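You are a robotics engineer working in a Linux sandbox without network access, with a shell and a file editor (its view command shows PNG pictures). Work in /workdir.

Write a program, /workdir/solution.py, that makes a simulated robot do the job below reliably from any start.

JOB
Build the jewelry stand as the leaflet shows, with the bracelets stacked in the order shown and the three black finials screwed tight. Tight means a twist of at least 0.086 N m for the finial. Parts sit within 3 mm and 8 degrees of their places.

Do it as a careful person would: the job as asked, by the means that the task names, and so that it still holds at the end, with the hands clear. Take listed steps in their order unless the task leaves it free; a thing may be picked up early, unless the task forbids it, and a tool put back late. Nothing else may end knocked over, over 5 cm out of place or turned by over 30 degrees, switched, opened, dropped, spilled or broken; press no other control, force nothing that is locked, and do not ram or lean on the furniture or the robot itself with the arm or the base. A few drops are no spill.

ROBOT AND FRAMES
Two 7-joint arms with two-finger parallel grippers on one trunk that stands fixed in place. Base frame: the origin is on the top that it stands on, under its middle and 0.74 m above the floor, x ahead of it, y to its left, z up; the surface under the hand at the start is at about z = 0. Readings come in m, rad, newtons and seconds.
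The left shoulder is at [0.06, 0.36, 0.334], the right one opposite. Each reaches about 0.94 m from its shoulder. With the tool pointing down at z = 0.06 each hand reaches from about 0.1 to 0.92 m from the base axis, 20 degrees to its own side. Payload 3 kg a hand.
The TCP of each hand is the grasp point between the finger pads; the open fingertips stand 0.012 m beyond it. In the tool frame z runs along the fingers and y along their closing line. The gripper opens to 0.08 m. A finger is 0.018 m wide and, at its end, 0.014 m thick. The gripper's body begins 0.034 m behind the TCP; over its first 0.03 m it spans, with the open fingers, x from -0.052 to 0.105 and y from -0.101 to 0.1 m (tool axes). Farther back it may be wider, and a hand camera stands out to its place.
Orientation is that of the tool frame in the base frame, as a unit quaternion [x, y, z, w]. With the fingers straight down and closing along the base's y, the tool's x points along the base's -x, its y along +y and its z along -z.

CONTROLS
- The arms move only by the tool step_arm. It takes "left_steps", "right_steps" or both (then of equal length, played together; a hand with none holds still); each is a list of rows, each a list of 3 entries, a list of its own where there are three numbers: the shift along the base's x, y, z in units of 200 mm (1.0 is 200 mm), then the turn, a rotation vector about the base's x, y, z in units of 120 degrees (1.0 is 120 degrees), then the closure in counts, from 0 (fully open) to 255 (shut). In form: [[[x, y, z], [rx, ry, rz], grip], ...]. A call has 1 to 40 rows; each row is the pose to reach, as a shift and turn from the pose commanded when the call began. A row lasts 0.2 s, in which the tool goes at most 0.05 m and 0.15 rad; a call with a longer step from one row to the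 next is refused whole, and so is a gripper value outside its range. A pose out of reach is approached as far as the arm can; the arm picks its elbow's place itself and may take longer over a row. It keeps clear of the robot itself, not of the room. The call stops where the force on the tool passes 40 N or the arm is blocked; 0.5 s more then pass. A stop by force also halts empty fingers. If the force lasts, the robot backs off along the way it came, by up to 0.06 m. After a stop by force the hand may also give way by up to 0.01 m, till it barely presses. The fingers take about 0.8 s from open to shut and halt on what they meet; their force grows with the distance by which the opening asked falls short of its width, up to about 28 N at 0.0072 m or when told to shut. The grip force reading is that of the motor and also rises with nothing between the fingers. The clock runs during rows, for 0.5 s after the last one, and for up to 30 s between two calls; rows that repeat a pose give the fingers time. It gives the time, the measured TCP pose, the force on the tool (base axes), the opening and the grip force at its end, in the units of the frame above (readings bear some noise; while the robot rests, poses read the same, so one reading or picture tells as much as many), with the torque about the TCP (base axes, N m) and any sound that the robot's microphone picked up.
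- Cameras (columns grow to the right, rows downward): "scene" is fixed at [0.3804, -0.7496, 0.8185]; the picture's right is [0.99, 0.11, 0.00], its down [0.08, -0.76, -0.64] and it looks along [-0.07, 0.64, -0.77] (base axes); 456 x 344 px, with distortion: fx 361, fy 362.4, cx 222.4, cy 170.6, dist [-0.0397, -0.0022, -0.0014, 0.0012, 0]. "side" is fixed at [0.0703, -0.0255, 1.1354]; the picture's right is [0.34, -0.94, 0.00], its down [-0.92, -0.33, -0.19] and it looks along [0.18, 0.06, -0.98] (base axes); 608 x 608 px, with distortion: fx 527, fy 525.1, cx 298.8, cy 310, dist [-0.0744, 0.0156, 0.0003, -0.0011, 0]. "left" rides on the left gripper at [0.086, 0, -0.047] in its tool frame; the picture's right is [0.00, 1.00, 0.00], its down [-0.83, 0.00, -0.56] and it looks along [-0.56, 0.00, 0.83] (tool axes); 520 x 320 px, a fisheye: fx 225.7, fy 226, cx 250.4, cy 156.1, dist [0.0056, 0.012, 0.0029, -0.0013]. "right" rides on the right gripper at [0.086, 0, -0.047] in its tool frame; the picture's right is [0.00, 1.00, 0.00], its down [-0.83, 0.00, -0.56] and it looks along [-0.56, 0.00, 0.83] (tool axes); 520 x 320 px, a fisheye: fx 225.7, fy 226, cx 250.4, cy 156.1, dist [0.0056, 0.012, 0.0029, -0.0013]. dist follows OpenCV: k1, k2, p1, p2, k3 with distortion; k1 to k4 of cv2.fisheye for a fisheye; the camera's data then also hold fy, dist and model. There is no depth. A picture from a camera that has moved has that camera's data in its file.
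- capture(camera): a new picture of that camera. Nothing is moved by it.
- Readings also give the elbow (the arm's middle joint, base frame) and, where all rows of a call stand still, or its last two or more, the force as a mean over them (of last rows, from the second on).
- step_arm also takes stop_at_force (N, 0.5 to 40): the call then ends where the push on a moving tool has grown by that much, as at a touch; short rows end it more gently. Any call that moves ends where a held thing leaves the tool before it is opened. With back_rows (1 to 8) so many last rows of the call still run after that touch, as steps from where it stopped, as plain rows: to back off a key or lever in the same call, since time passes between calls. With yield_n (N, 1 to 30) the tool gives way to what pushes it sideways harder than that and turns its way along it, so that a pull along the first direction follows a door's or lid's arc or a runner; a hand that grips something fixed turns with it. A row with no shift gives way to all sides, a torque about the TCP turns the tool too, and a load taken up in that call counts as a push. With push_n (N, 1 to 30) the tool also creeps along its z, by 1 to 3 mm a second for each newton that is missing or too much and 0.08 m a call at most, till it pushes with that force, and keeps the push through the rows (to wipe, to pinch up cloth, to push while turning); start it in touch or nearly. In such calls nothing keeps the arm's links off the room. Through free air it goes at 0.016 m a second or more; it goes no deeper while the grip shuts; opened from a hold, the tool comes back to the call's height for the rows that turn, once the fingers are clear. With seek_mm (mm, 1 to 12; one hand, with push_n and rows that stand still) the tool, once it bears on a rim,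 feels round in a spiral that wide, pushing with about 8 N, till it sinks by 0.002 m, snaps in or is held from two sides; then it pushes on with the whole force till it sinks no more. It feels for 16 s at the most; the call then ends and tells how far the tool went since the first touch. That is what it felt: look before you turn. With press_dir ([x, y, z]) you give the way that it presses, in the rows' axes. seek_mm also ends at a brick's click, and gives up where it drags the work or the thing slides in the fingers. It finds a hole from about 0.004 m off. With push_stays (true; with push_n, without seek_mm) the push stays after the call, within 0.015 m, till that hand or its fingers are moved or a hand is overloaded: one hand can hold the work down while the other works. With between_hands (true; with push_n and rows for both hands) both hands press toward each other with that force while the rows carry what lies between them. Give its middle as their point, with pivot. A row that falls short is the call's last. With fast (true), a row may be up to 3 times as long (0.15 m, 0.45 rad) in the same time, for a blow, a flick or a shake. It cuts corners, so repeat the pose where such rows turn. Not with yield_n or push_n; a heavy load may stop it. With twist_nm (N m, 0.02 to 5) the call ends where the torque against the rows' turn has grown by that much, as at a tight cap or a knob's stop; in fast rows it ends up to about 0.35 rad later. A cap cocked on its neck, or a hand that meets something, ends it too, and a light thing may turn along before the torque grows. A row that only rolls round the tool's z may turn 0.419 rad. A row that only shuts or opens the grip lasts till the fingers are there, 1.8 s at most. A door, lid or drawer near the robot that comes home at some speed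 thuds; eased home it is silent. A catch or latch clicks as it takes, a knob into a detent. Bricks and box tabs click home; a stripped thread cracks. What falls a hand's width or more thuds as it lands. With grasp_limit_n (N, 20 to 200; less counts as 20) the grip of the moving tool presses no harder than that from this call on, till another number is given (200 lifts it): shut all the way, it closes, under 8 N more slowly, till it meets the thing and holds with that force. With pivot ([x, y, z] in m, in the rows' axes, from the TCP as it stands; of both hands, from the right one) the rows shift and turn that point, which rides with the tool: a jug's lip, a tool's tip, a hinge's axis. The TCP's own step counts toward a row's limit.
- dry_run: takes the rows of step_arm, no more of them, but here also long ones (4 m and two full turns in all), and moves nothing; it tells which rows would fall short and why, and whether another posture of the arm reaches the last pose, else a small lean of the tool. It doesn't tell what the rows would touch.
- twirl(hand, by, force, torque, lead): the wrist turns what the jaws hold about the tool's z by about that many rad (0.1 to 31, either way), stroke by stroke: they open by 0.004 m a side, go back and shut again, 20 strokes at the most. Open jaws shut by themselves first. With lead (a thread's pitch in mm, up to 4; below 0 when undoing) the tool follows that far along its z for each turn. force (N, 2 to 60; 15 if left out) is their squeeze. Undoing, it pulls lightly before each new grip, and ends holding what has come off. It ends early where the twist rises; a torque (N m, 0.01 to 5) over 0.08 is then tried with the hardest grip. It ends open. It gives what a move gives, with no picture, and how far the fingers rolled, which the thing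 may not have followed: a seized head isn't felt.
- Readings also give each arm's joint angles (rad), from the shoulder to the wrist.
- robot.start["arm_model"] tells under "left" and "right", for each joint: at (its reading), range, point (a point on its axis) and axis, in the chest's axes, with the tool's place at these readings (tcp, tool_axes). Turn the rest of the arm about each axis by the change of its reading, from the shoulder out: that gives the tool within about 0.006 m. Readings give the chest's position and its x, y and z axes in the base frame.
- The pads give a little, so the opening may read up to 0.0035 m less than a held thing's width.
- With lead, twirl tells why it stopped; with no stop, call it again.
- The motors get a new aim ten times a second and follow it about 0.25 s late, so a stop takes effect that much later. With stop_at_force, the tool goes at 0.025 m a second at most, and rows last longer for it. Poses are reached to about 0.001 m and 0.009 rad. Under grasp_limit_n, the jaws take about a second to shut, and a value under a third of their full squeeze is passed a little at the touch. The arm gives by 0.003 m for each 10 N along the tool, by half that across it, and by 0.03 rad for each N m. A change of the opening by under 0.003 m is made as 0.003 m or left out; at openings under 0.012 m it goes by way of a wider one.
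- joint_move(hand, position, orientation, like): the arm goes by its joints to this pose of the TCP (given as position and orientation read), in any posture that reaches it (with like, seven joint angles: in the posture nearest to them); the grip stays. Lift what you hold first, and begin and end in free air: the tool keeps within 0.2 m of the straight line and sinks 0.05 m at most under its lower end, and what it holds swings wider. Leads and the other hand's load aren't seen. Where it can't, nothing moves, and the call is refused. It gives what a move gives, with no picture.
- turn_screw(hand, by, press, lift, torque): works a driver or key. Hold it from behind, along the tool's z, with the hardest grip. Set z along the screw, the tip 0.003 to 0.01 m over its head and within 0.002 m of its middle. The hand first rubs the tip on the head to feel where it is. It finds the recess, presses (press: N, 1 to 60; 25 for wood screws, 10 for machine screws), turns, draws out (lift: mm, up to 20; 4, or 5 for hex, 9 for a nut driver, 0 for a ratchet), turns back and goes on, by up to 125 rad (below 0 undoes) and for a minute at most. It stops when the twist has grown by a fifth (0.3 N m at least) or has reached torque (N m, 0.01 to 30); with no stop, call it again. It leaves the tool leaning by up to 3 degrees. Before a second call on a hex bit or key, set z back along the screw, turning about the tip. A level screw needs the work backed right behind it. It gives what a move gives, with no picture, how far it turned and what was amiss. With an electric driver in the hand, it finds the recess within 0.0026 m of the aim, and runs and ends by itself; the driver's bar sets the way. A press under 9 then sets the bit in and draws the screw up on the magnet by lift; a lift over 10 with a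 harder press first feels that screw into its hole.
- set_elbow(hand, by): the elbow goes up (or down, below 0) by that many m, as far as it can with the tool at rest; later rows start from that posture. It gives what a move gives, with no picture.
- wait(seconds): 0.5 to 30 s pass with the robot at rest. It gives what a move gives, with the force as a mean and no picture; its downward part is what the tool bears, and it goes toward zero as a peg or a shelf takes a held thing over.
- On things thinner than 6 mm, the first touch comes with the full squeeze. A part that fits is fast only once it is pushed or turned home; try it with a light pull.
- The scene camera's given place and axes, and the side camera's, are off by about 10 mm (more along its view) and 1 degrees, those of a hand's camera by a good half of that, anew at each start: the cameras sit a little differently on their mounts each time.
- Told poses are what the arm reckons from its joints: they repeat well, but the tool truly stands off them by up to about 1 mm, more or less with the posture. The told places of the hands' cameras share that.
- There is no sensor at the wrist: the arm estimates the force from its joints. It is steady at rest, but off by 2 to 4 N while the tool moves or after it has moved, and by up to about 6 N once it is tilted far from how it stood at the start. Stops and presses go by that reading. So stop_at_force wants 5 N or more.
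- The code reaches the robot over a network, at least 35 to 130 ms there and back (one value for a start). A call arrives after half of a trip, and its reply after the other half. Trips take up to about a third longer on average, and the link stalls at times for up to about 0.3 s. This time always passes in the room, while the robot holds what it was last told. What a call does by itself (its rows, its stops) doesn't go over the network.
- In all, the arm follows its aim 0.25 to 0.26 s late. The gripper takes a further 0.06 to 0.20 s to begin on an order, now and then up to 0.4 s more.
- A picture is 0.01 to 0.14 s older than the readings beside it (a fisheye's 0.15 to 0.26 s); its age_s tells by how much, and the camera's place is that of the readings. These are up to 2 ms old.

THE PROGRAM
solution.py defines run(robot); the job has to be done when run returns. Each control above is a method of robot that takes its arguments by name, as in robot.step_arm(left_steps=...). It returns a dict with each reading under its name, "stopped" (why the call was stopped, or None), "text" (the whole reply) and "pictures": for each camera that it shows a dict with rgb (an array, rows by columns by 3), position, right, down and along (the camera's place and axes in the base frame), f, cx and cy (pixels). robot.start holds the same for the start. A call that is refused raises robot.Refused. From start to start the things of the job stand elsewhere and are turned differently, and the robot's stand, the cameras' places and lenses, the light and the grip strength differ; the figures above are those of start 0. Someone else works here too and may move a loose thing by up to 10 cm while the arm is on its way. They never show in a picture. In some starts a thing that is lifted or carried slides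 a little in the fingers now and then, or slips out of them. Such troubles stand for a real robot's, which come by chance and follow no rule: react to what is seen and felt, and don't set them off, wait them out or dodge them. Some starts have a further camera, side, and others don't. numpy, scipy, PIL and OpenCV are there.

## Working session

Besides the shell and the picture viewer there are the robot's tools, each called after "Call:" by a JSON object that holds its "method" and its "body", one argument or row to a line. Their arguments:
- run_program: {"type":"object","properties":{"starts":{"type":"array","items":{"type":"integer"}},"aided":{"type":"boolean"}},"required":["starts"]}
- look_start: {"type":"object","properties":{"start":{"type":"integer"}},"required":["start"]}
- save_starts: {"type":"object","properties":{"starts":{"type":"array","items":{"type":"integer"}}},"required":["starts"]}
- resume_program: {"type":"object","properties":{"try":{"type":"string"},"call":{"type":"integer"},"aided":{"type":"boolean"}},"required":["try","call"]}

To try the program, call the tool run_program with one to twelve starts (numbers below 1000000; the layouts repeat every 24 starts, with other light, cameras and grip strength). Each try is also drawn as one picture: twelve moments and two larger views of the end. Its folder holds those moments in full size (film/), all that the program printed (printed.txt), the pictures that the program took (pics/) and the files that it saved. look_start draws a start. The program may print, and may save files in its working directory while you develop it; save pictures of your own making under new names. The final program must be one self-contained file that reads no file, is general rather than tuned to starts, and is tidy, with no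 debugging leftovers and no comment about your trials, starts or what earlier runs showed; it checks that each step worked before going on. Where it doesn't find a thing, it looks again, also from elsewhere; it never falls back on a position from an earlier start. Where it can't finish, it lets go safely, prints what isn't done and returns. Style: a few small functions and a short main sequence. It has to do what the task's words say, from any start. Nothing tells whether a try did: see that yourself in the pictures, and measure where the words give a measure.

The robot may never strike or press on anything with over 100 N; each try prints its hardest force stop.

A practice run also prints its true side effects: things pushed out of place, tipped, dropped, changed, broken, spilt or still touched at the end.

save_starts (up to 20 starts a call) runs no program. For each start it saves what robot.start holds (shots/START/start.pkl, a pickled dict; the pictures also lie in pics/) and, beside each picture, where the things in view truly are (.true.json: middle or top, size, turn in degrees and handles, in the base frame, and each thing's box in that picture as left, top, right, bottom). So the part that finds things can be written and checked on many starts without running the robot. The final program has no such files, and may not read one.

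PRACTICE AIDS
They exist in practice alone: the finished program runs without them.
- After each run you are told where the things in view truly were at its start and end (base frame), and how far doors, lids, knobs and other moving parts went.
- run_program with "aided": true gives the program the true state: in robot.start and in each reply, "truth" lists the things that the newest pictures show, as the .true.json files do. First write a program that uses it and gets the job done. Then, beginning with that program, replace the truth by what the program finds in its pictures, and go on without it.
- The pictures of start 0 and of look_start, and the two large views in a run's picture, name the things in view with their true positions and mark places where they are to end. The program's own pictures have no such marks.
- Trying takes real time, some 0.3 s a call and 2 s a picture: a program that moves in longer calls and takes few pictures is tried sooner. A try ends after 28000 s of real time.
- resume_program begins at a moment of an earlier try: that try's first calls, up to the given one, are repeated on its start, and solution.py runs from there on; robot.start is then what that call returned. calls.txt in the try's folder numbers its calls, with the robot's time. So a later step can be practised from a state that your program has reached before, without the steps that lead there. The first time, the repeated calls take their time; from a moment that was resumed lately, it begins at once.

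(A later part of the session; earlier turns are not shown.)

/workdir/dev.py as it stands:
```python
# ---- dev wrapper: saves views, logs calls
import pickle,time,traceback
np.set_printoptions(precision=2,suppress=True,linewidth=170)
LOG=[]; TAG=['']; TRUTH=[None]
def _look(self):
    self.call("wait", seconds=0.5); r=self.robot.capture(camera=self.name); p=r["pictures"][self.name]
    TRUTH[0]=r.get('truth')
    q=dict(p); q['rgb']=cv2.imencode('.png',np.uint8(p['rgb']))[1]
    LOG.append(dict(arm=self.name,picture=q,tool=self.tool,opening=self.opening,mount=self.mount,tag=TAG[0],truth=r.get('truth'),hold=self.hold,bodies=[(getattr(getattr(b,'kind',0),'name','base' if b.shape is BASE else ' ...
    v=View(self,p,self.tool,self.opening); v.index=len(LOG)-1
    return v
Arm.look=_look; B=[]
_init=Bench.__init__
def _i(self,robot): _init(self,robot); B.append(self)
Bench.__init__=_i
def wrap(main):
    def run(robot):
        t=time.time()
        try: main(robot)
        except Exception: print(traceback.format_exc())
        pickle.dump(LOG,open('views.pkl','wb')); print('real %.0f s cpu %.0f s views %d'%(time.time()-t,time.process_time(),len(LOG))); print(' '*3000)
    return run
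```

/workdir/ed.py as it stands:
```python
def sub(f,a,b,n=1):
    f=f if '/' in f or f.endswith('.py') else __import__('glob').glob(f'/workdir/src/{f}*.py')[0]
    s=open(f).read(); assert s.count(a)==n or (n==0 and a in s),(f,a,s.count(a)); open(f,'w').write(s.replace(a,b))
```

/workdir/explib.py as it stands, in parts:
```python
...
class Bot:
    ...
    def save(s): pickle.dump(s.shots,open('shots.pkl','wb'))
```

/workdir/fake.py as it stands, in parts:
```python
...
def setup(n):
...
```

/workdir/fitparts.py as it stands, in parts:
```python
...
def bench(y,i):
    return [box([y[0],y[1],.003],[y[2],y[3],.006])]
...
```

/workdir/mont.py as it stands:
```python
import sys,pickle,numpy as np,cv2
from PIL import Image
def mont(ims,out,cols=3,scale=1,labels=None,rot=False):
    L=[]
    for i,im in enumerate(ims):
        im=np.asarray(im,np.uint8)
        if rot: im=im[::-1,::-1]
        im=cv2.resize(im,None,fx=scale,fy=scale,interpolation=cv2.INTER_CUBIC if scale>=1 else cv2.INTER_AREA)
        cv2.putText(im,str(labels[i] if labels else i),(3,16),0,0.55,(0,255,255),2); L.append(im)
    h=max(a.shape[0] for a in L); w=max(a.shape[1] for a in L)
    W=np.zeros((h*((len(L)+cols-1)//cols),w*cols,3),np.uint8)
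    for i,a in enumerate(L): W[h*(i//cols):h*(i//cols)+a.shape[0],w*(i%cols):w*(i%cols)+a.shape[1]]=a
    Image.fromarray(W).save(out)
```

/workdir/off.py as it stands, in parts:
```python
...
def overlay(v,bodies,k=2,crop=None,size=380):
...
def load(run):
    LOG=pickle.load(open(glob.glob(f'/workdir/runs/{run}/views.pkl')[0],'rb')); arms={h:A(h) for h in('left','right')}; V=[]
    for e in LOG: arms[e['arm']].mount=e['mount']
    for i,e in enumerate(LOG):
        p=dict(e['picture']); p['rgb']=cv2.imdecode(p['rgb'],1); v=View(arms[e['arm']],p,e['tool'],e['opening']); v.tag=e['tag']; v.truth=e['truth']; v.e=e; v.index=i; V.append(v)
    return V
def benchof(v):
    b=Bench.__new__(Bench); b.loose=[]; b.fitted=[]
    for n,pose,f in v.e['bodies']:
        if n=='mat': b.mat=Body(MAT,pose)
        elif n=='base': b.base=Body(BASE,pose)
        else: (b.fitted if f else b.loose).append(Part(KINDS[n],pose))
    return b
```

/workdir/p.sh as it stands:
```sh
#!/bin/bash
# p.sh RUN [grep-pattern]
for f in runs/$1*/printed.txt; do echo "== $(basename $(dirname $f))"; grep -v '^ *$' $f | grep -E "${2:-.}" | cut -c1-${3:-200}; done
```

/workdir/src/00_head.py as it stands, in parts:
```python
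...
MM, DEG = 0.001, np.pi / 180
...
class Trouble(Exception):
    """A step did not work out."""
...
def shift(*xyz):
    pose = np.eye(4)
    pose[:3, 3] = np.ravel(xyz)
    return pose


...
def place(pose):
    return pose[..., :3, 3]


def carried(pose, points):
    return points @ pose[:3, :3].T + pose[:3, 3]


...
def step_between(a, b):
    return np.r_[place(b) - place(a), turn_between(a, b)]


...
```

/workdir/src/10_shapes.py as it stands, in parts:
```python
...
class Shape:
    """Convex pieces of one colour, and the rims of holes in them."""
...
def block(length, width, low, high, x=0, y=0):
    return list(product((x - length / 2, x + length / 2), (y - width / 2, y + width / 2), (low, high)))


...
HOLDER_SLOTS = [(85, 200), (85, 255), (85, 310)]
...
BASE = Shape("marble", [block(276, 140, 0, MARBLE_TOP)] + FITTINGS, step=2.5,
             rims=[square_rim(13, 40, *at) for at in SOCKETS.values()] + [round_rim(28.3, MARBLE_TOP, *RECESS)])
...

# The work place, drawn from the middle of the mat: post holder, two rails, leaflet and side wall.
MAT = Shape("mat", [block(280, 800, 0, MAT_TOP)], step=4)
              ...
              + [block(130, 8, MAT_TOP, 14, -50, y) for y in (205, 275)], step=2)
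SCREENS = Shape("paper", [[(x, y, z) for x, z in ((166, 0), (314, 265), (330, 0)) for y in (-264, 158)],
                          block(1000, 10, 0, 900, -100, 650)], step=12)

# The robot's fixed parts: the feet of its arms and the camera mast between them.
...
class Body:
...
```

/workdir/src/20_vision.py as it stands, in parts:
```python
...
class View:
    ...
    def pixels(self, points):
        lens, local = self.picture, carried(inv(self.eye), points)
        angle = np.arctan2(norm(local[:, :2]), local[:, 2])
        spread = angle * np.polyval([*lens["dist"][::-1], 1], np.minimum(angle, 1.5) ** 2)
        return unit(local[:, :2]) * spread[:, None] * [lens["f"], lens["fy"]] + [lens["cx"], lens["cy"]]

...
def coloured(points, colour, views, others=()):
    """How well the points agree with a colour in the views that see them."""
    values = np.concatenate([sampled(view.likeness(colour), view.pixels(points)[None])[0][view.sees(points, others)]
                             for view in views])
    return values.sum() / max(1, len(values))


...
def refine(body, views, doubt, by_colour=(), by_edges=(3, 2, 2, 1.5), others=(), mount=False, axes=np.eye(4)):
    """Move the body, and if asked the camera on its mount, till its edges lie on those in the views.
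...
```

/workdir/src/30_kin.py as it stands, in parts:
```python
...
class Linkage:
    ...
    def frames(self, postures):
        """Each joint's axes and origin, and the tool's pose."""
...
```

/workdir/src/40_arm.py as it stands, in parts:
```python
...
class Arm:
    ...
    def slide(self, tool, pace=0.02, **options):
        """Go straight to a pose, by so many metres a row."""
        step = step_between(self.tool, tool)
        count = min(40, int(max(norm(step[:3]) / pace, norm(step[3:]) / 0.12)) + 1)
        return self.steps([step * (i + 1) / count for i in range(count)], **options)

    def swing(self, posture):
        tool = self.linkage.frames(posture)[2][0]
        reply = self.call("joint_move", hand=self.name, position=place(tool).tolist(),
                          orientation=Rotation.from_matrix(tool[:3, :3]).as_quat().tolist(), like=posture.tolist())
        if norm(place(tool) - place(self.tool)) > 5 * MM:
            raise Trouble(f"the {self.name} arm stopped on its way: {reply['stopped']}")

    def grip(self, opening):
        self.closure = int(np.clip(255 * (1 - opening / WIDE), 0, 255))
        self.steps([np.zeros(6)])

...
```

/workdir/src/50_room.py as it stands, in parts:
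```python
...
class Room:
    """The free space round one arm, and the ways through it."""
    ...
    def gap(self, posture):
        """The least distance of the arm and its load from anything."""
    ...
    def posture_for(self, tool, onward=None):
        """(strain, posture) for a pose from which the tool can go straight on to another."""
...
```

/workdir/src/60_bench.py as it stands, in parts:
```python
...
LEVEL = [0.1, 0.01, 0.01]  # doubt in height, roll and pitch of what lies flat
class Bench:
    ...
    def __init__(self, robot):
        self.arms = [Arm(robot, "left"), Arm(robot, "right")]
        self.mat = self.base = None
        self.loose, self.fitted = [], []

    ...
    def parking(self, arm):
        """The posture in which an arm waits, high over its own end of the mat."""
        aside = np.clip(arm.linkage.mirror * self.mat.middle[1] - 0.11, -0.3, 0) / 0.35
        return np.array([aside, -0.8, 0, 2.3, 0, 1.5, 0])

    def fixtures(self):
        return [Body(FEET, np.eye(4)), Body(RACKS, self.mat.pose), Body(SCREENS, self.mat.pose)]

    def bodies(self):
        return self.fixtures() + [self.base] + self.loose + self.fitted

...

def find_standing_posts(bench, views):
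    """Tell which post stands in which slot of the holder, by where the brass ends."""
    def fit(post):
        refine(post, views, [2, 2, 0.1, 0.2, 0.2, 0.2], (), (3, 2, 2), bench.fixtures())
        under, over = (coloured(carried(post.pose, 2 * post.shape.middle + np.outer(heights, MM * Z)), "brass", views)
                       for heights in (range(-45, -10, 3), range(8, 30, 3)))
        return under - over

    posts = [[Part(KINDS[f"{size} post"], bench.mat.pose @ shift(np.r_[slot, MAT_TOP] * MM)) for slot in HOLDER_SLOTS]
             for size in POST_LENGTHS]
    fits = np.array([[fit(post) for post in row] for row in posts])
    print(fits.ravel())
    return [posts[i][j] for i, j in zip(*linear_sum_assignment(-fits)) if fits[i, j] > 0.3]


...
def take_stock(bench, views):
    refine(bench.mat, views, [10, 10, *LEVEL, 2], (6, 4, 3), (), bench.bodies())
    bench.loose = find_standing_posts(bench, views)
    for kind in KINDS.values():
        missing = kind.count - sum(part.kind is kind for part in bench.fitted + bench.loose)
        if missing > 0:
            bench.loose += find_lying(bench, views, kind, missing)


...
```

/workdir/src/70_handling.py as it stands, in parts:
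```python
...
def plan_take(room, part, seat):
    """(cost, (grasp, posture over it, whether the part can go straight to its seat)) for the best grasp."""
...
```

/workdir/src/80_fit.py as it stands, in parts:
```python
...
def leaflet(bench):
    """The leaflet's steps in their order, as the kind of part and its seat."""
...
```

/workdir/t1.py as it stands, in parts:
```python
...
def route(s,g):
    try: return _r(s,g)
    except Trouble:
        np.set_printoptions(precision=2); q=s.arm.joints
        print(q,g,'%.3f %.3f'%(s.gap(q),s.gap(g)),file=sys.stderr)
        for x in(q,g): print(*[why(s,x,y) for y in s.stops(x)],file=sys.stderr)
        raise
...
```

View /tmp/a.png

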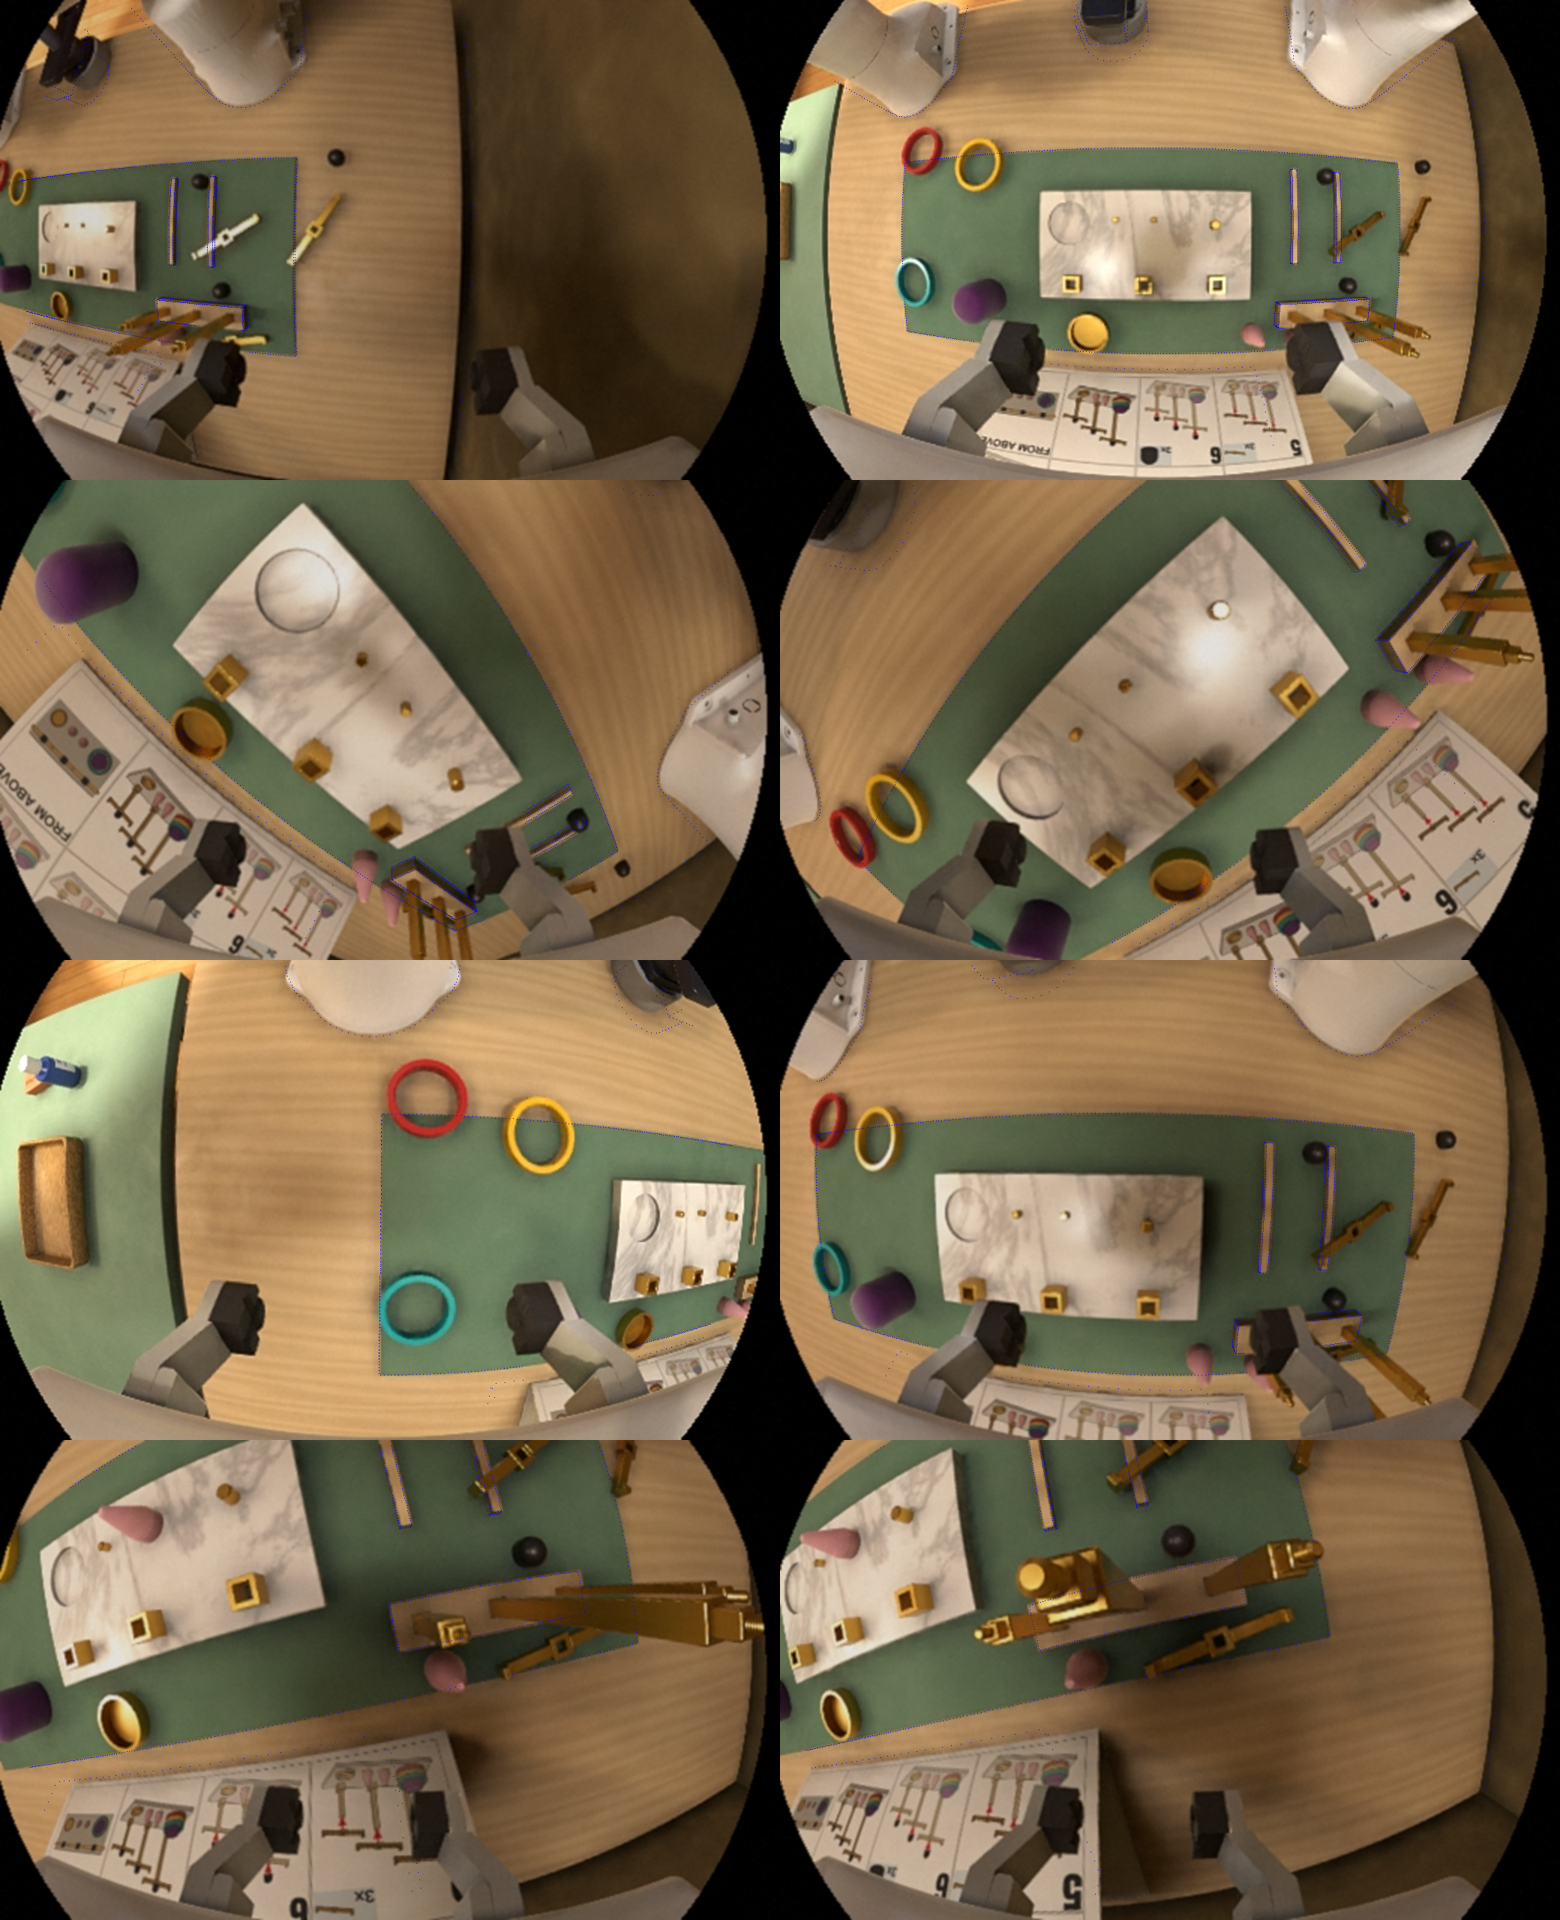

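```bash
cd /workdir && cp solution.py /tmp/sol_008.py && cat > solution.py <<'EOF'
def run(robot):
    s=robot.start
    for k in ('left_position','left_orientation','left_joint angles','left_ft_force','left_gripper_width'): print(k,s[k])
    print(s['text'][:600]); print(' '*3000)
EOF
cat > t5.py <<'EOF'
from fake import *
V=load('008_start4'); b=benchof(V[-1]); r,b2=setup(4); b.arms=b2.arms; arm=b.arms[0]
np.set_printoptions(precision=2)
b.arms[1].swing(b.parking(b.arms[1]))
q=Room(b,arm).posture_for(V[-2].tool,V[-1].tool)[1]; arm.swing(q); arm.slide(V[-1].tool); print(arm.joints)
p=[p for p in b.loose if p.kind.name=='cone'][0]; seat=list(zip(range(2),leaflet(b)))[1][1][1]
g,q,d=plan_take(Room(b,arm,p),p,seat)[1]; arm.grip(g.opening); room=Room(b,arm); R=room.route(q); a=arm.joints
for s in R:
    print('to',s)
    for t in np.linspace(a,s,9): T=arm.linkage.frames(t)[2][0]; print('  ',place(T)*1000,T[:3,2],room.gap(t)*1000)
    a=s
EOF
python3 t5.py
```

```text
[ 0.25  0.19 -0.1   2.24 -0.02  1.11 -0.07]
to [ 0.17  0.15  0.01  2.11  0.09  1.39 -3.  ]
   [511.9 297.  166.9] [-0.38  0.09 -0.92] 29.326600953936577
   [511.77 292.67 174.37] [-0.39  0.08 -0.92] 30.0
   [511.47 288.27 182.02] [-0.4   0.07 -0.91] 30.0
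   [511.01 283.8  189.86] [-0.42  0.06 -0.91] 30.0
   [510.37 279.27 197.89] [-0.43  0.05 -0.9 ] 26.84667706489563
   [509.56 274.7  206.09] [-0.44  0.03 -0.89] 26.555918157100677
   [508.57 270.1  214.47] [-0.46  0.02 -0.89] 24.494556710124016
   [507.41 265.46 223.03] [-0.47  0.01 -0.88] 30.0
   [506.06 260.8  231.77] [-0.48  0.   -0.87] 30.0
to [ 0.18  0.43  0.01  2.16  0.1   1.06 -3.03]
   [506.06 260.8  231.77] [-0.48  0.   -0.87] 30.0
   [508.59 260.24 212.9 ] [-0.48  0.   -0.87] 30.0
   [510.39 259.83 194.01] [-0.48  0.   -0.87] 30.0
   [511.47 259.58 175.13] [-0.48  0.   -0.87] 30.0
   [511.81 259.5  156.27] [-0.48  0.   -0.87] 30.0
   [511.44 259.58 137.48] [-0.48  0.   -0.87] 30.0
   [510.35 259.83 118.78] [-0.48  0.   -0.87] 25.308875367045403
   [508.56 260.24 100.2 ] [-0.48  0.   -0.87] 18.3542612940073
   [506.06 260.8   81.77] [-0.48  0.   -0.87] 12.723897583782673
```

Call:
{"method": "resume_program", "body": {
  "try": "008_start4",
  "call": 96
}}

```text
start 4: the program ran to its end; ended at 147 s after 0 calls; force stops 0; side effects: none; picture: runs/009_start4/film.png
truly, at the start (base frame, m): marble base middle [0.346, 0.05, 0.026], turned -90.0 degrees; bracelet column middle [0.423, -0.175, 0.042], turned -4.0 degrees; resin bracelet middle [0.202, -0.307, 0.012], turned -153.0 degrees; resin bracelet middle [0.233, -0.191, 0.014], turned 156.0 degrees; resin bracelet middle [0.408, -0.314, 0.014], turned 140.0 degrees; ring cone middle [0.479, 0.26, 0.035], turned -148.0 degrees; ring cone middle [0.466, 0.195, 0.035], turned 0.0 degrees; earring cup middle [0.464, -0.025, 0.015], turned -90.0 degrees; tall brass post middle [0.441, 0.305, 0.111], turned -90.0 degrees; necklace bar middle [0.316, 0.48, 0.012], turned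 145.0 degrees; medium brass post middle [0.441, 0.36, 0.091], turned -90.0 degrees; necklace bar middle [0.48, 0.357, 0.015], turned 101.0 degrees; short brass post middle [0.441, 0.25, 0.071], turned -90.0 degrees; necklace bar middle [0.328, 0.354, 0.02], turned -59.0 degrees; finial middle [0.405, 0.343, 0.018], turned 148.0 degrees; finial middle [0.249, 0.305, 0.018], turned -166.0 degrees
truly, at the end (base frame, m): marble base middle [0.346, 0.05, 0.026], turned -90.0 degrees; bracelet column middle [0.423, -0.175, 0.042], turned -4.0 degrees; resin bracelet middle [0.202, -0.307, 0.012], turned -153.0 degrees; resin bracelet middle [0.233, -0.191, 0.014], turned 156.0 degrees; resin bracelet middle [0.408, -0.314, 0.014], turned 140.0 degrees; ring cone middle [0.479, 0.26, 0.035], turned -148.0 degrees; ring cone middle [0.314, 0.062, 0.053], turned -1.0 degrees; earring cup middle [0.464, -0.025, 0.015], turned -90.0 degrees; tall brass post middle [0.441, 0.305, 0.111], turned -90.0 degrees; necklace bar middle [0.316, 0.48, 0.012], turned 145.0 degrees; medium brass post middle [0.441, 0.36, 0.091], turned -90.0 degrees; necklace bar middle [0.48, 0.357, 0.015], turned 101.0 degrees; short brass post middle [0.441, 0.25, 0.071], turned -90.0 degrees; necklace bar middle [0.328, 0.354, 0.02], turned -59.0 degrees; finial middle [0.405, 0.343, 0.018], turned 148.0 degrees; finial middle [0.249, 0.305, 0.018], turned -166.0 degrees
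```

Call:
{"method": "resume_program", "body": {
  "try": "008_start4",
  "call": 97
}}

```text
start 4: the program ran to its end; ended at 149 s after 0 calls; force stops 1, the hardest at 167 N; side effects: jewels leaflet is still touched; picture: runs/010_start4/film.png
truly, at the start (base frame, m): marble base middle [0.346, 0.05, 0.026], turned -90.0 degrees; bracelet column middle [0.423, -0.175, 0.042], turned -4.0 degrees; resin bracelet middle [0.202, -0.307, 0.012], turned -153.0 degrees; resin bracelet middle [0.233, -0.191, 0.014], turned 156.0 degrees; resin bracelet middle [0.408, -0.314, 0.014], turned 140.0 degrees; ring cone middle [0.479, 0.26, 0.035], turned -148.0 degrees; ring cone middle [0.466, 0.195, 0.035], turned 0.0 degrees; earring cup middle [0.464, -0.025, 0.015], turned -90.0 degrees; tall brass post middle [0.441, 0.305, 0.111], turned -90.0 degrees; necklace bar middle [0.316, 0.48, 0.012], turned 145.0 degrees; medium brass post middle [0.441, 0.36, 0.091], turned -90.0 degrees; necklace bar middle [0.48, 0.357, 0.015], turned 101.0 degrees; short brass post middle [0.441, 0.25, 0.071], turned -90.0 degrees; necklace bar middle [0.328, 0.354, 0.02], turned -59.0 degrees; finial middle [0.405, 0.343, 0.018], turned 148.0 degrees; finial middle [0.249, 0.305, 0.018], turned -166.0 degrees
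truly, at the end (base frame, m): marble base middle [0.346, 0.05, 0.026], turned -90.0 degrees; bracelet column middle [0.423, -0.175, 0.042], turned -4.0 degrees; resin bracelet middle [0.202, -0.307, 0.012], turned -153.0 degrees; resin bracelet middle [0.233, -0.191, 0.014], turned 156.0 degrees; resin bracelet middle [0.408, -0.314, 0.014], turned 140.0 degrees; ring cone middle [0.479, 0.26, 0.035], turned -148.0 degrees; ring cone middle [0.314, 0.062, 0.053], turned -1.0 degrees; earring cup middle [0.464, -0.025, 0.015], turned -90.0 degrees; tall brass post middle [0.441, 0.305, 0.111], turned -90.0 degrees; necklace bar middle [0.316, 0.48, 0.012], turned 145.0 degrees; medium brass post middle [0.441, 0.36, 0.091], turned -90.0 degrees; necklace bar middle [0.48, 0.357, 0.015], turned 101.0 degrees; short brass post middle [0.441, 0.25, 0.071], turned -90.0 degrees; necklace bar middle [0.328, 0.354, 0.02], turned -59.0 degrees; finial middle [0.405, 0.343, 0.018], turned 148.0 degrees; finial middle [0.249, 0.305, 0.018], turned -166.0 degrees
```

```bash
cd /workdir && ./p.sh 009 left_; ./p.sh 010 left_
```

```text
== 009_start4
left_position [0.5062, 0.2591, 0.2295]
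left_orientation [0.968, -0.015, -0.251, -0.002]
left_joint angles [0.115, 0.155, 0.077, 2.107, 0.07, 1.381, -3.011]
left_ft_force [-1.0, -1.9, 0.1]
left_gripper_width 0.0371
left_position: [0.5062, 0.2591, 0.2295]
left_orientation: [0.968, -0.015, -0.251, -0.002]
left_ft_force: [-1.0, -1.9, 0.1]
left_wrist_torque: [0.23, -0.14, 0.09]
left_gripper_width: 0.0371
left_grip_force: 0.0
left_joint angles: [0.115, 0.155, 0.077, 2.107, 0.07, 1.381, -3.011]
left_elbow: [0.1879, 0.3392, 0.634]
== 010_start4
left_position [0.512, 0.2564, 0.141]
left_orientation [0.969, -0.015, -0.247, -0.003]
left_joint angles [0.115, 0.316, 0.082, 2.14, 0.061, 1.18, -3.011]
left_ft_force [-2.9, 0.2, 3.2]
left_gripper_width 0.0371
left_position: [0.512, 0.2564, 0.141]
left_orientation: [0.969, -0.015, -0.247, -0.003]
left_ft_force: [-2.9, 0.2, 3.2]
left_wrist_torque: [0.06, -0.5, 0.15]
left_gripper_width: 0.0371
left_grip_force: 0.0
left_joint angles: [0.115, 0.316, 0.082, 2.14, 0.061, 1.18, -3.011]
left_elbow: [0.2339, 0.3332, 0.609]
```

```bash
cd /workdir && cat > t5.py <<'EOF'
from off import *
from PIL import Image
V=load('008_start4'); b=benchof(V[-1])
def ov(v):
    k=3; im=cv2.resize(np.uint8(255*(v.picture['rgb']/255.)**.6),None,fx=k,fy=k,interpolation=cv2.INTER_CUBIC)
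    C=[(166,158,0),(314,158,265),(330,158,0),(166,158,0),(166,-264,0),(314,-264,265),(314,158,265)]
    for a,c in zip(C,C[1:]):
        P=carried(b.mat.pose,np.linspace(a,c,60)*MM)
        for u in ((v.pixels(P)+.5)*k-.5).round().astype(int): cv2.circle(im,tuple(map(int,u)),1,(0,0,255),-1)
    return im
Image.fromarray(np.vstack([ov(V[26])[400:],ov(V[6])[:700]])).save('/tmp/a.png')
EOF
python3 t5.py
```

```text
(no output)
```

View /tmp/a.png

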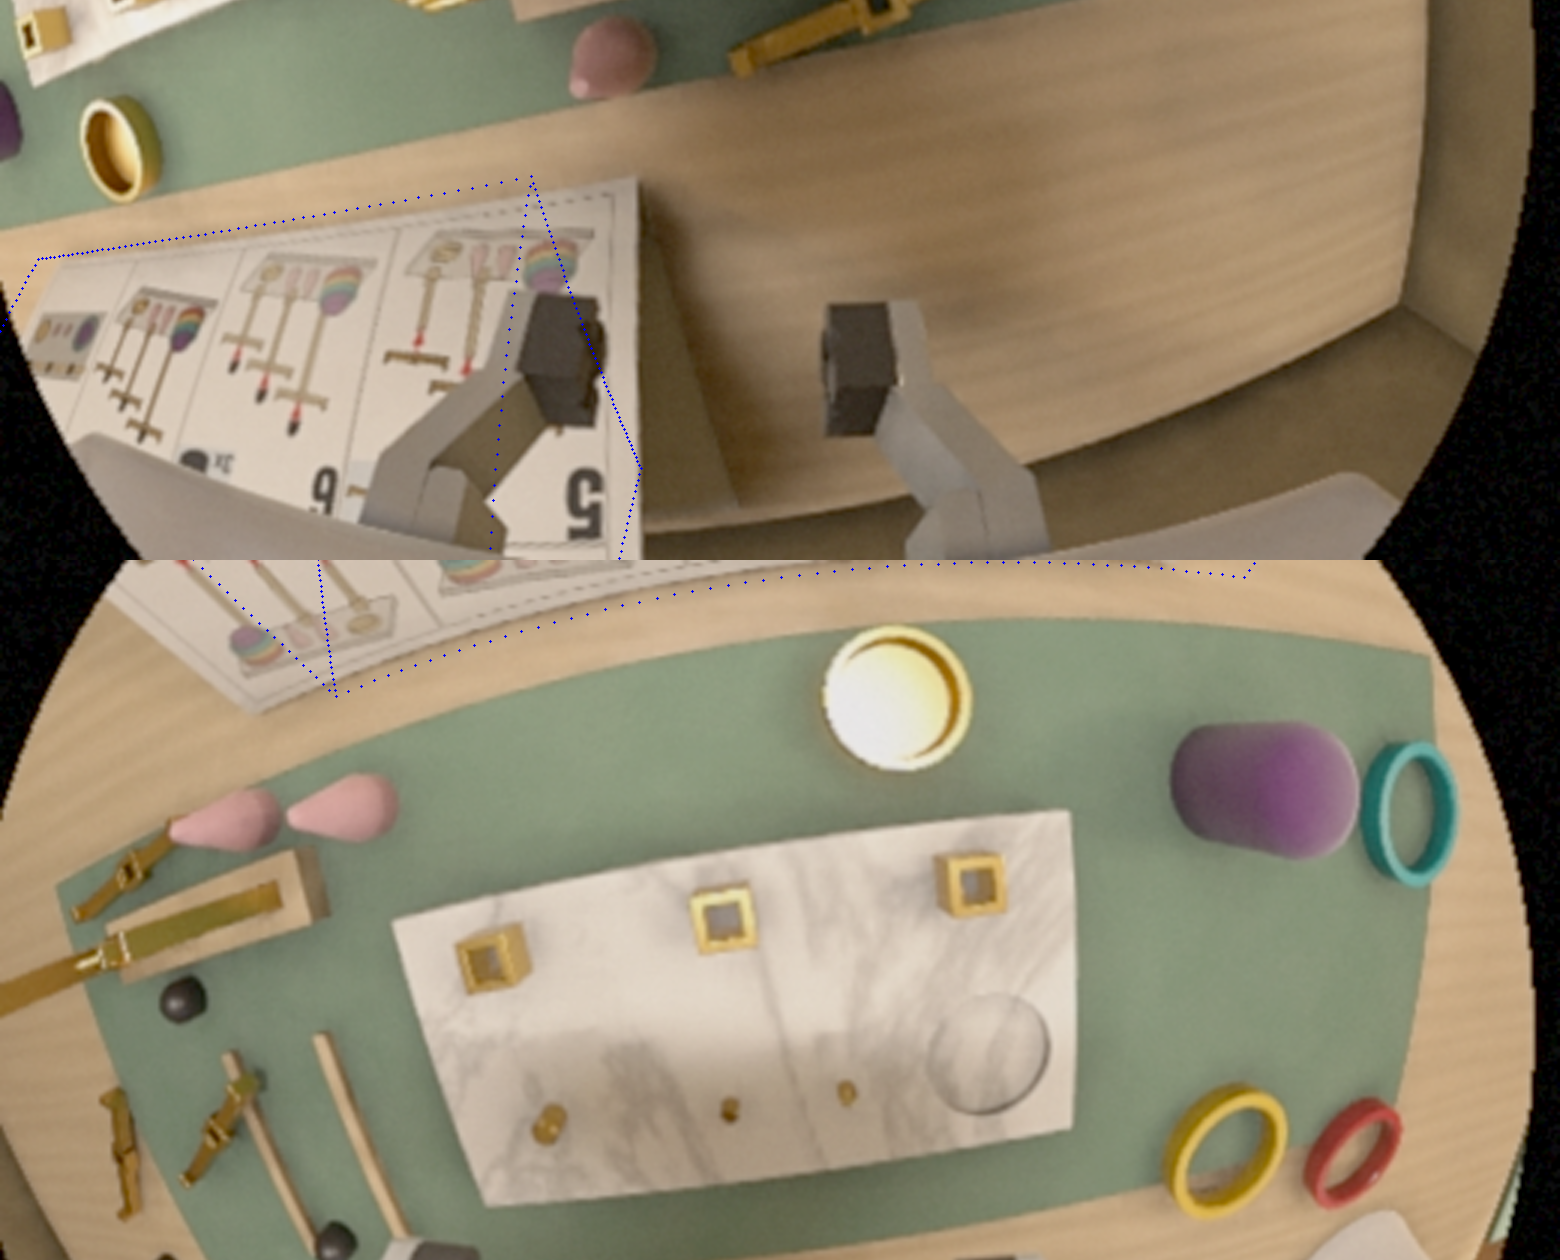

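```bash
cd /workdir && cat > t5.py <<'EOF'
from fake import *
from PIL import Image
ims=[]
for n in range(24):
    r,b=setup(n); s=r.start; p=s['pictures'].get('side') or s['pictures']['scene']
    k=2; im=cv2.resize(np.uint8(p['rgb']),None,fx=k,fy=k,interpolation=cv2.INTER_CUBIC)
    R=np.array([p['right'],p['down'],p['along']]); K=np.array([[p['f'],0,p['cx']],[0,p['fy'],p['cy']],[0,0,1]])
    pr=lambda P:(cv2.projectPoints((carried(b.mat.pose,P*MM)-p['position'])@R.T,np.zeros(3),np.zeros(3),K,np.array(p['dist'],float))[0][:,0]+.5)*k
    U=[]
    for C in ([(166,158,0),(166,-264,0),(314,-264,265),(314,158,265)],[(140,400,0),(140,-400,0),(-140,-400,0),(-140,400,0)]):
        u=pr(np.array(C,float)); cv2.polylines(im,[np.int32(u)],True,(0,0,255),1); U.append(u)
    U=np.concatenate(U); c=(U.min(0)+U.max(0))/2; w=int(np.ptp(U,axis=0).max()*1.1)
    im=cv2.resize(cv2.getRectSubPix(im,(w,w),tuple(map(float,c))),(300,300),interpolation=cv2.INTER_AREA); cv2.putText(im,str(n),(3,16),0,.6,(255,255,0),2); ims.append(im)
Image.fromarray(np.vstack([np.hstack(ims[i:i+6]) for i in range(0,24,6)])).save('/tmp/a.png')
EOF
python3 t5.py
```

```text
(no output)
```

View /tmp/a.png

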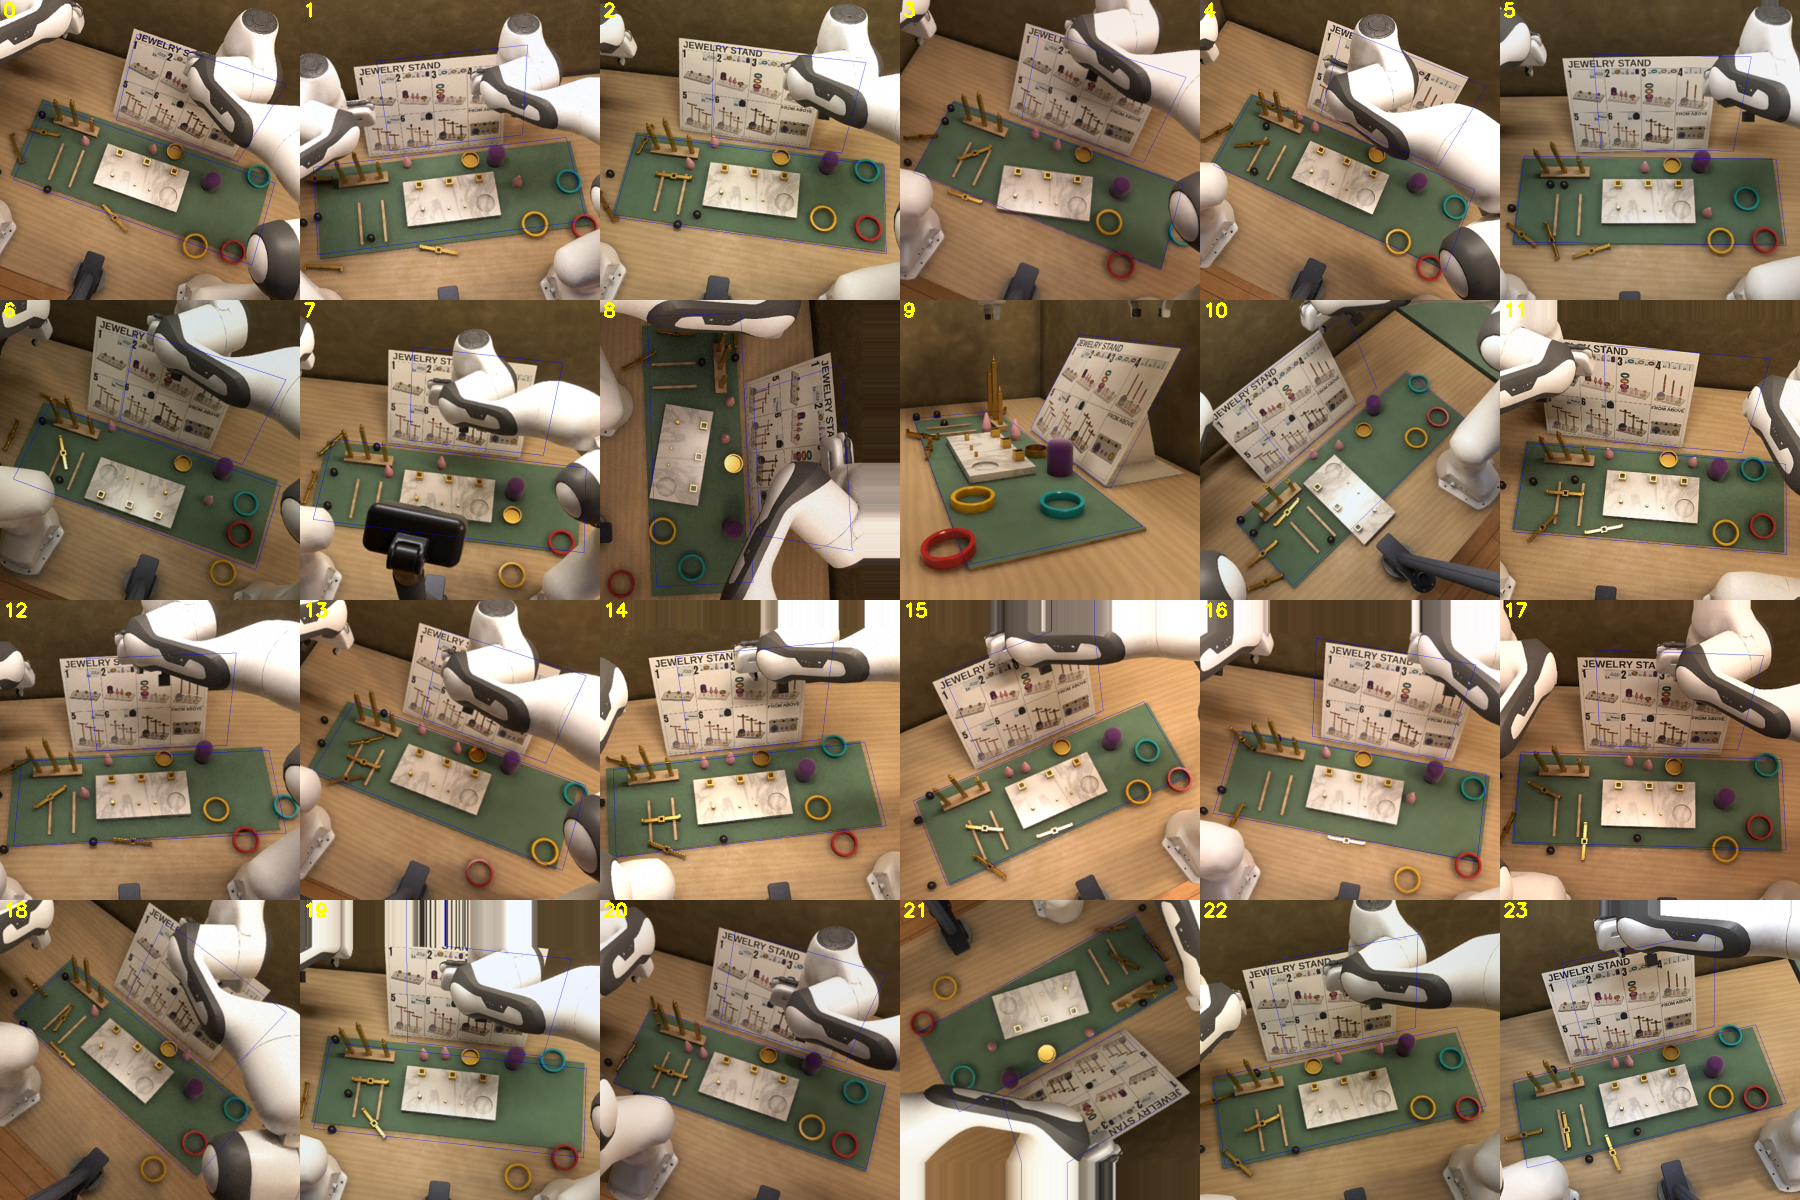

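```bash
cd /workdir && python3 - <<'EOF'
from ed import sub
sub('10','''SCREENS = Shape("paper", [[(x, y, z) for x, z in ((166, 0), (314, 265), (330, 0)) for y in (-264, 158)],
                          block(1000, 10, 0, 900, -100, 650)], step=12)
''','''WALLS = Shape("wall", [block(1000, 10, 0, 900, -100, 650), block(10, 1300, 0, 900, 370)], step=12)
LEAFLET = Shape("marble", [[(x, y, z) for x, z in ((0, 0), (4, 0), (148, 258), (152, 258)) for y in (-210, 210)]],
                step=4)
''')
sub('10','post holder, two rails, leaflet and side wall.','post holder, two rails and the walls.')
sub('60','''Body(SCREENS, self.mat.pose)]''','''Body(WALLS, self.mat.pose)] + self.leaflets''')
sub('60','''        self.loose, self.fitted = [], []''','''        self.leaflets, self.loose, self.fitted = [], [], []''')
sub('60','''def find_standing_posts''','''def find_leaflet(bench, views):
    def sheet(along):
        return Body(LEAFLET, bench.mat.pose @ shift(0.17, along, 0))

    strip = np.linspace([0.01, 0, 0.02], [0.08, 0, 0.14], 12)
    spots, bench.leaflets = np.arange(-0.55, 0.55, 0.01), []
    white = [coloured(carried(sheet(along).pose, strip), "marble", views) - 0.3 for along in spots]
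    leaflet = sheet(spots[np.convolve(white, np.ones(43), "same").argmax()])
    fit = refine(leaflet, views, [20, 30, 2, 0.01, 1, 5], (16, 10, 6, 4), ())
    print("leaflet %.2f" % fit, step_between(bench.mat.pose, leaflet.pose) / ([MM] * 3 + [DEG] * 3))
    if fit < 0.1:
        raise Trouble("the leaflet is not in view")
    bench.leaflets = [leaflet]


def find_standing_posts''')
sub('60','''for slot in HOLDER_SLOTS]


def calibrate''','''for slot in HOLDER_SLOTS]
    bench.leaflets = [Body(LEAFLET, bench.mat.pose @ shift(0.15, along, 0)) for along in (-0.2, 0.2)]


def calibrate''')
sub('60','''    bench.loose = find_standing_posts''','''    find_leaflet(bench, views)
    bench.loose = find_standing_posts''')
sub('off.py','b.loose=[]; b.fitted=[]','b.loose=[]; b.fitted=[]; b.leaflets=[]')
sub('off.py',"        elif n=='base'","        elif n=='leaflet': b.leaflets.append(Body(LEAFLET,pose))\n        elif n=='base'")
sub('dev.py',"'base' if b.shape is BASE else 'mat'","'base' if b.shape is BASE else 'mat' if b.shape is MAT else 'leaflet'")
sub('dev.py',"+B[0].loose+","+B[0].leaflets+B[0].loose+")
sub('dev.py',"hold=self.hold,","hold=self.hold,joints=[a.joints for a in B[0].arms],")
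EOF
cat > t5.py <<'EOF'
from off import *
from PIL import Image
ims=[]
for run in sorted(glob.glob('runs/00[78]*')):
    V=[v for v in load(run[5:]) if v.tag in('cal','survey')]; b=benchof(V[-1]); refine(b.mat, V, [10, 10, *LEVEL, 2], (6, 4, 3), (), b.bodies()); print(run,end=' '); find_leaflet(b,V)
    l=b.leaflets[0]; ims+=[overlay(V[i],[l],1) for i in (4,)]
Image.fromarray(np.vstack([np.hstack(ims[i:i+2]) for i in range(0,8,2)])).save('/tmp/a.png')
for n in range(24):
    s=pickle.load(open(f'shots/{n}/start.pkl','rb')); print(n,*[np.array(s['pictures'][c]['position'])*100 for c in('scene','side') if c in s['pictures']],end=' | ')
EOF
python3 t5.py
```

```text
runs/007_start0 leaflet 0.85 [161.6 -50.3   4.6  -0.   -0.9  -1.2]
runs/007_start1 leaflet 0.76 [160.7  21.6   5.6  -0.   -0.3  -1.2]
runs/007_start10 leaflet 0.68 [175.4  41.    4.4  -0.   -1.8   0.5]
runs/007_start13 leaflet 0.62 [164.9   0.6   5.3  -0.    0.8  -1. ]
runs/007_start15 leaflet 0.75 [161.5 -13.3   5.2   0.   -0.    1.1]
runs/007_start2 leaflet 0.69 [164.1  51.1   3.6   0.   -1.6  -1.4]
runs/008_start11 leaflet 0.56 [163.3 128.3   5.4   0.   -2.   -1.7]
runs/008_start4 leaflet 0.84 [169.2  -5.3   5.4  -0.   -1.1  -0.6]
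0 [ 38.  -75.   81.8] [  7.   -2.5 113.5] | 1 [  18.2 -187.7  138.1] [-15.4   4.8 141.3] | 2 [  10.1 -111.9   82.9] [ -4.2  -7.  106.1] | 3 [ 37.1 -67.1  78.5] [ -3.5  -3.7 106.4] | 4 [-9.1  1.2 88. ] [  0.6  -3.2 111.8] | 5 [ 26.9 -76.   71.5] [ -1.4  -3.5 104. ] | 6 [ 35.9 -49.   85.1] [ -3.2   0.7 108.1] | 7 [ 25.2 -77.9  76.1] [-30.8  -5.  142.3] | 8 [-11.8 -29.   85.1] [ 23.1  12.  109.9] | 9 [ 50.1 -69.8  75.6] [ 13.6 -89.3  32.2] | 10 [  28.1 -108.7  103.4] [  1.4  12.8 107.5] | 11 [ 21.5 -68.9  86.7] [  5.1  -7.6 109.6] | 12 [  27.7 -103.7  104.9] [ -8.5  -2.2 107.2] | 13 [ 46.8 -70.4  75.3] [ -8.9  -8.3 108.2] | 14 [ 28.7 -66.2  73.4] [ -4.2  15.3 107.3] | 15 [ 40.4 -60.7  88. ] [  6.3  10.7 105.8] | 16 [  8.7 -76.7  65. ] [ -4.   -1.  110.8] | 17 [ 35.9 -62.1  84.3] [  6.5  11.  113.1] | 18 [ 39.5 -66.   66.3] [  2.9  -6.5 111.7] | 19 [ 27.6 -75.7  71.2] [ -2.3  -0.9 110. ] | 20 [ 20.4 -58.   67.3] [ -2.8   6.2 104.2] | 21 [-9.4  1.4 87.8] [ 27.6   7.1 109.9] | 22 [  4.3 -79.6  62.6] [  0.    6.3 106.7] | 23 [ 41.  -75.9 114.6] [ -3.9  10.7 103.8] | 
```

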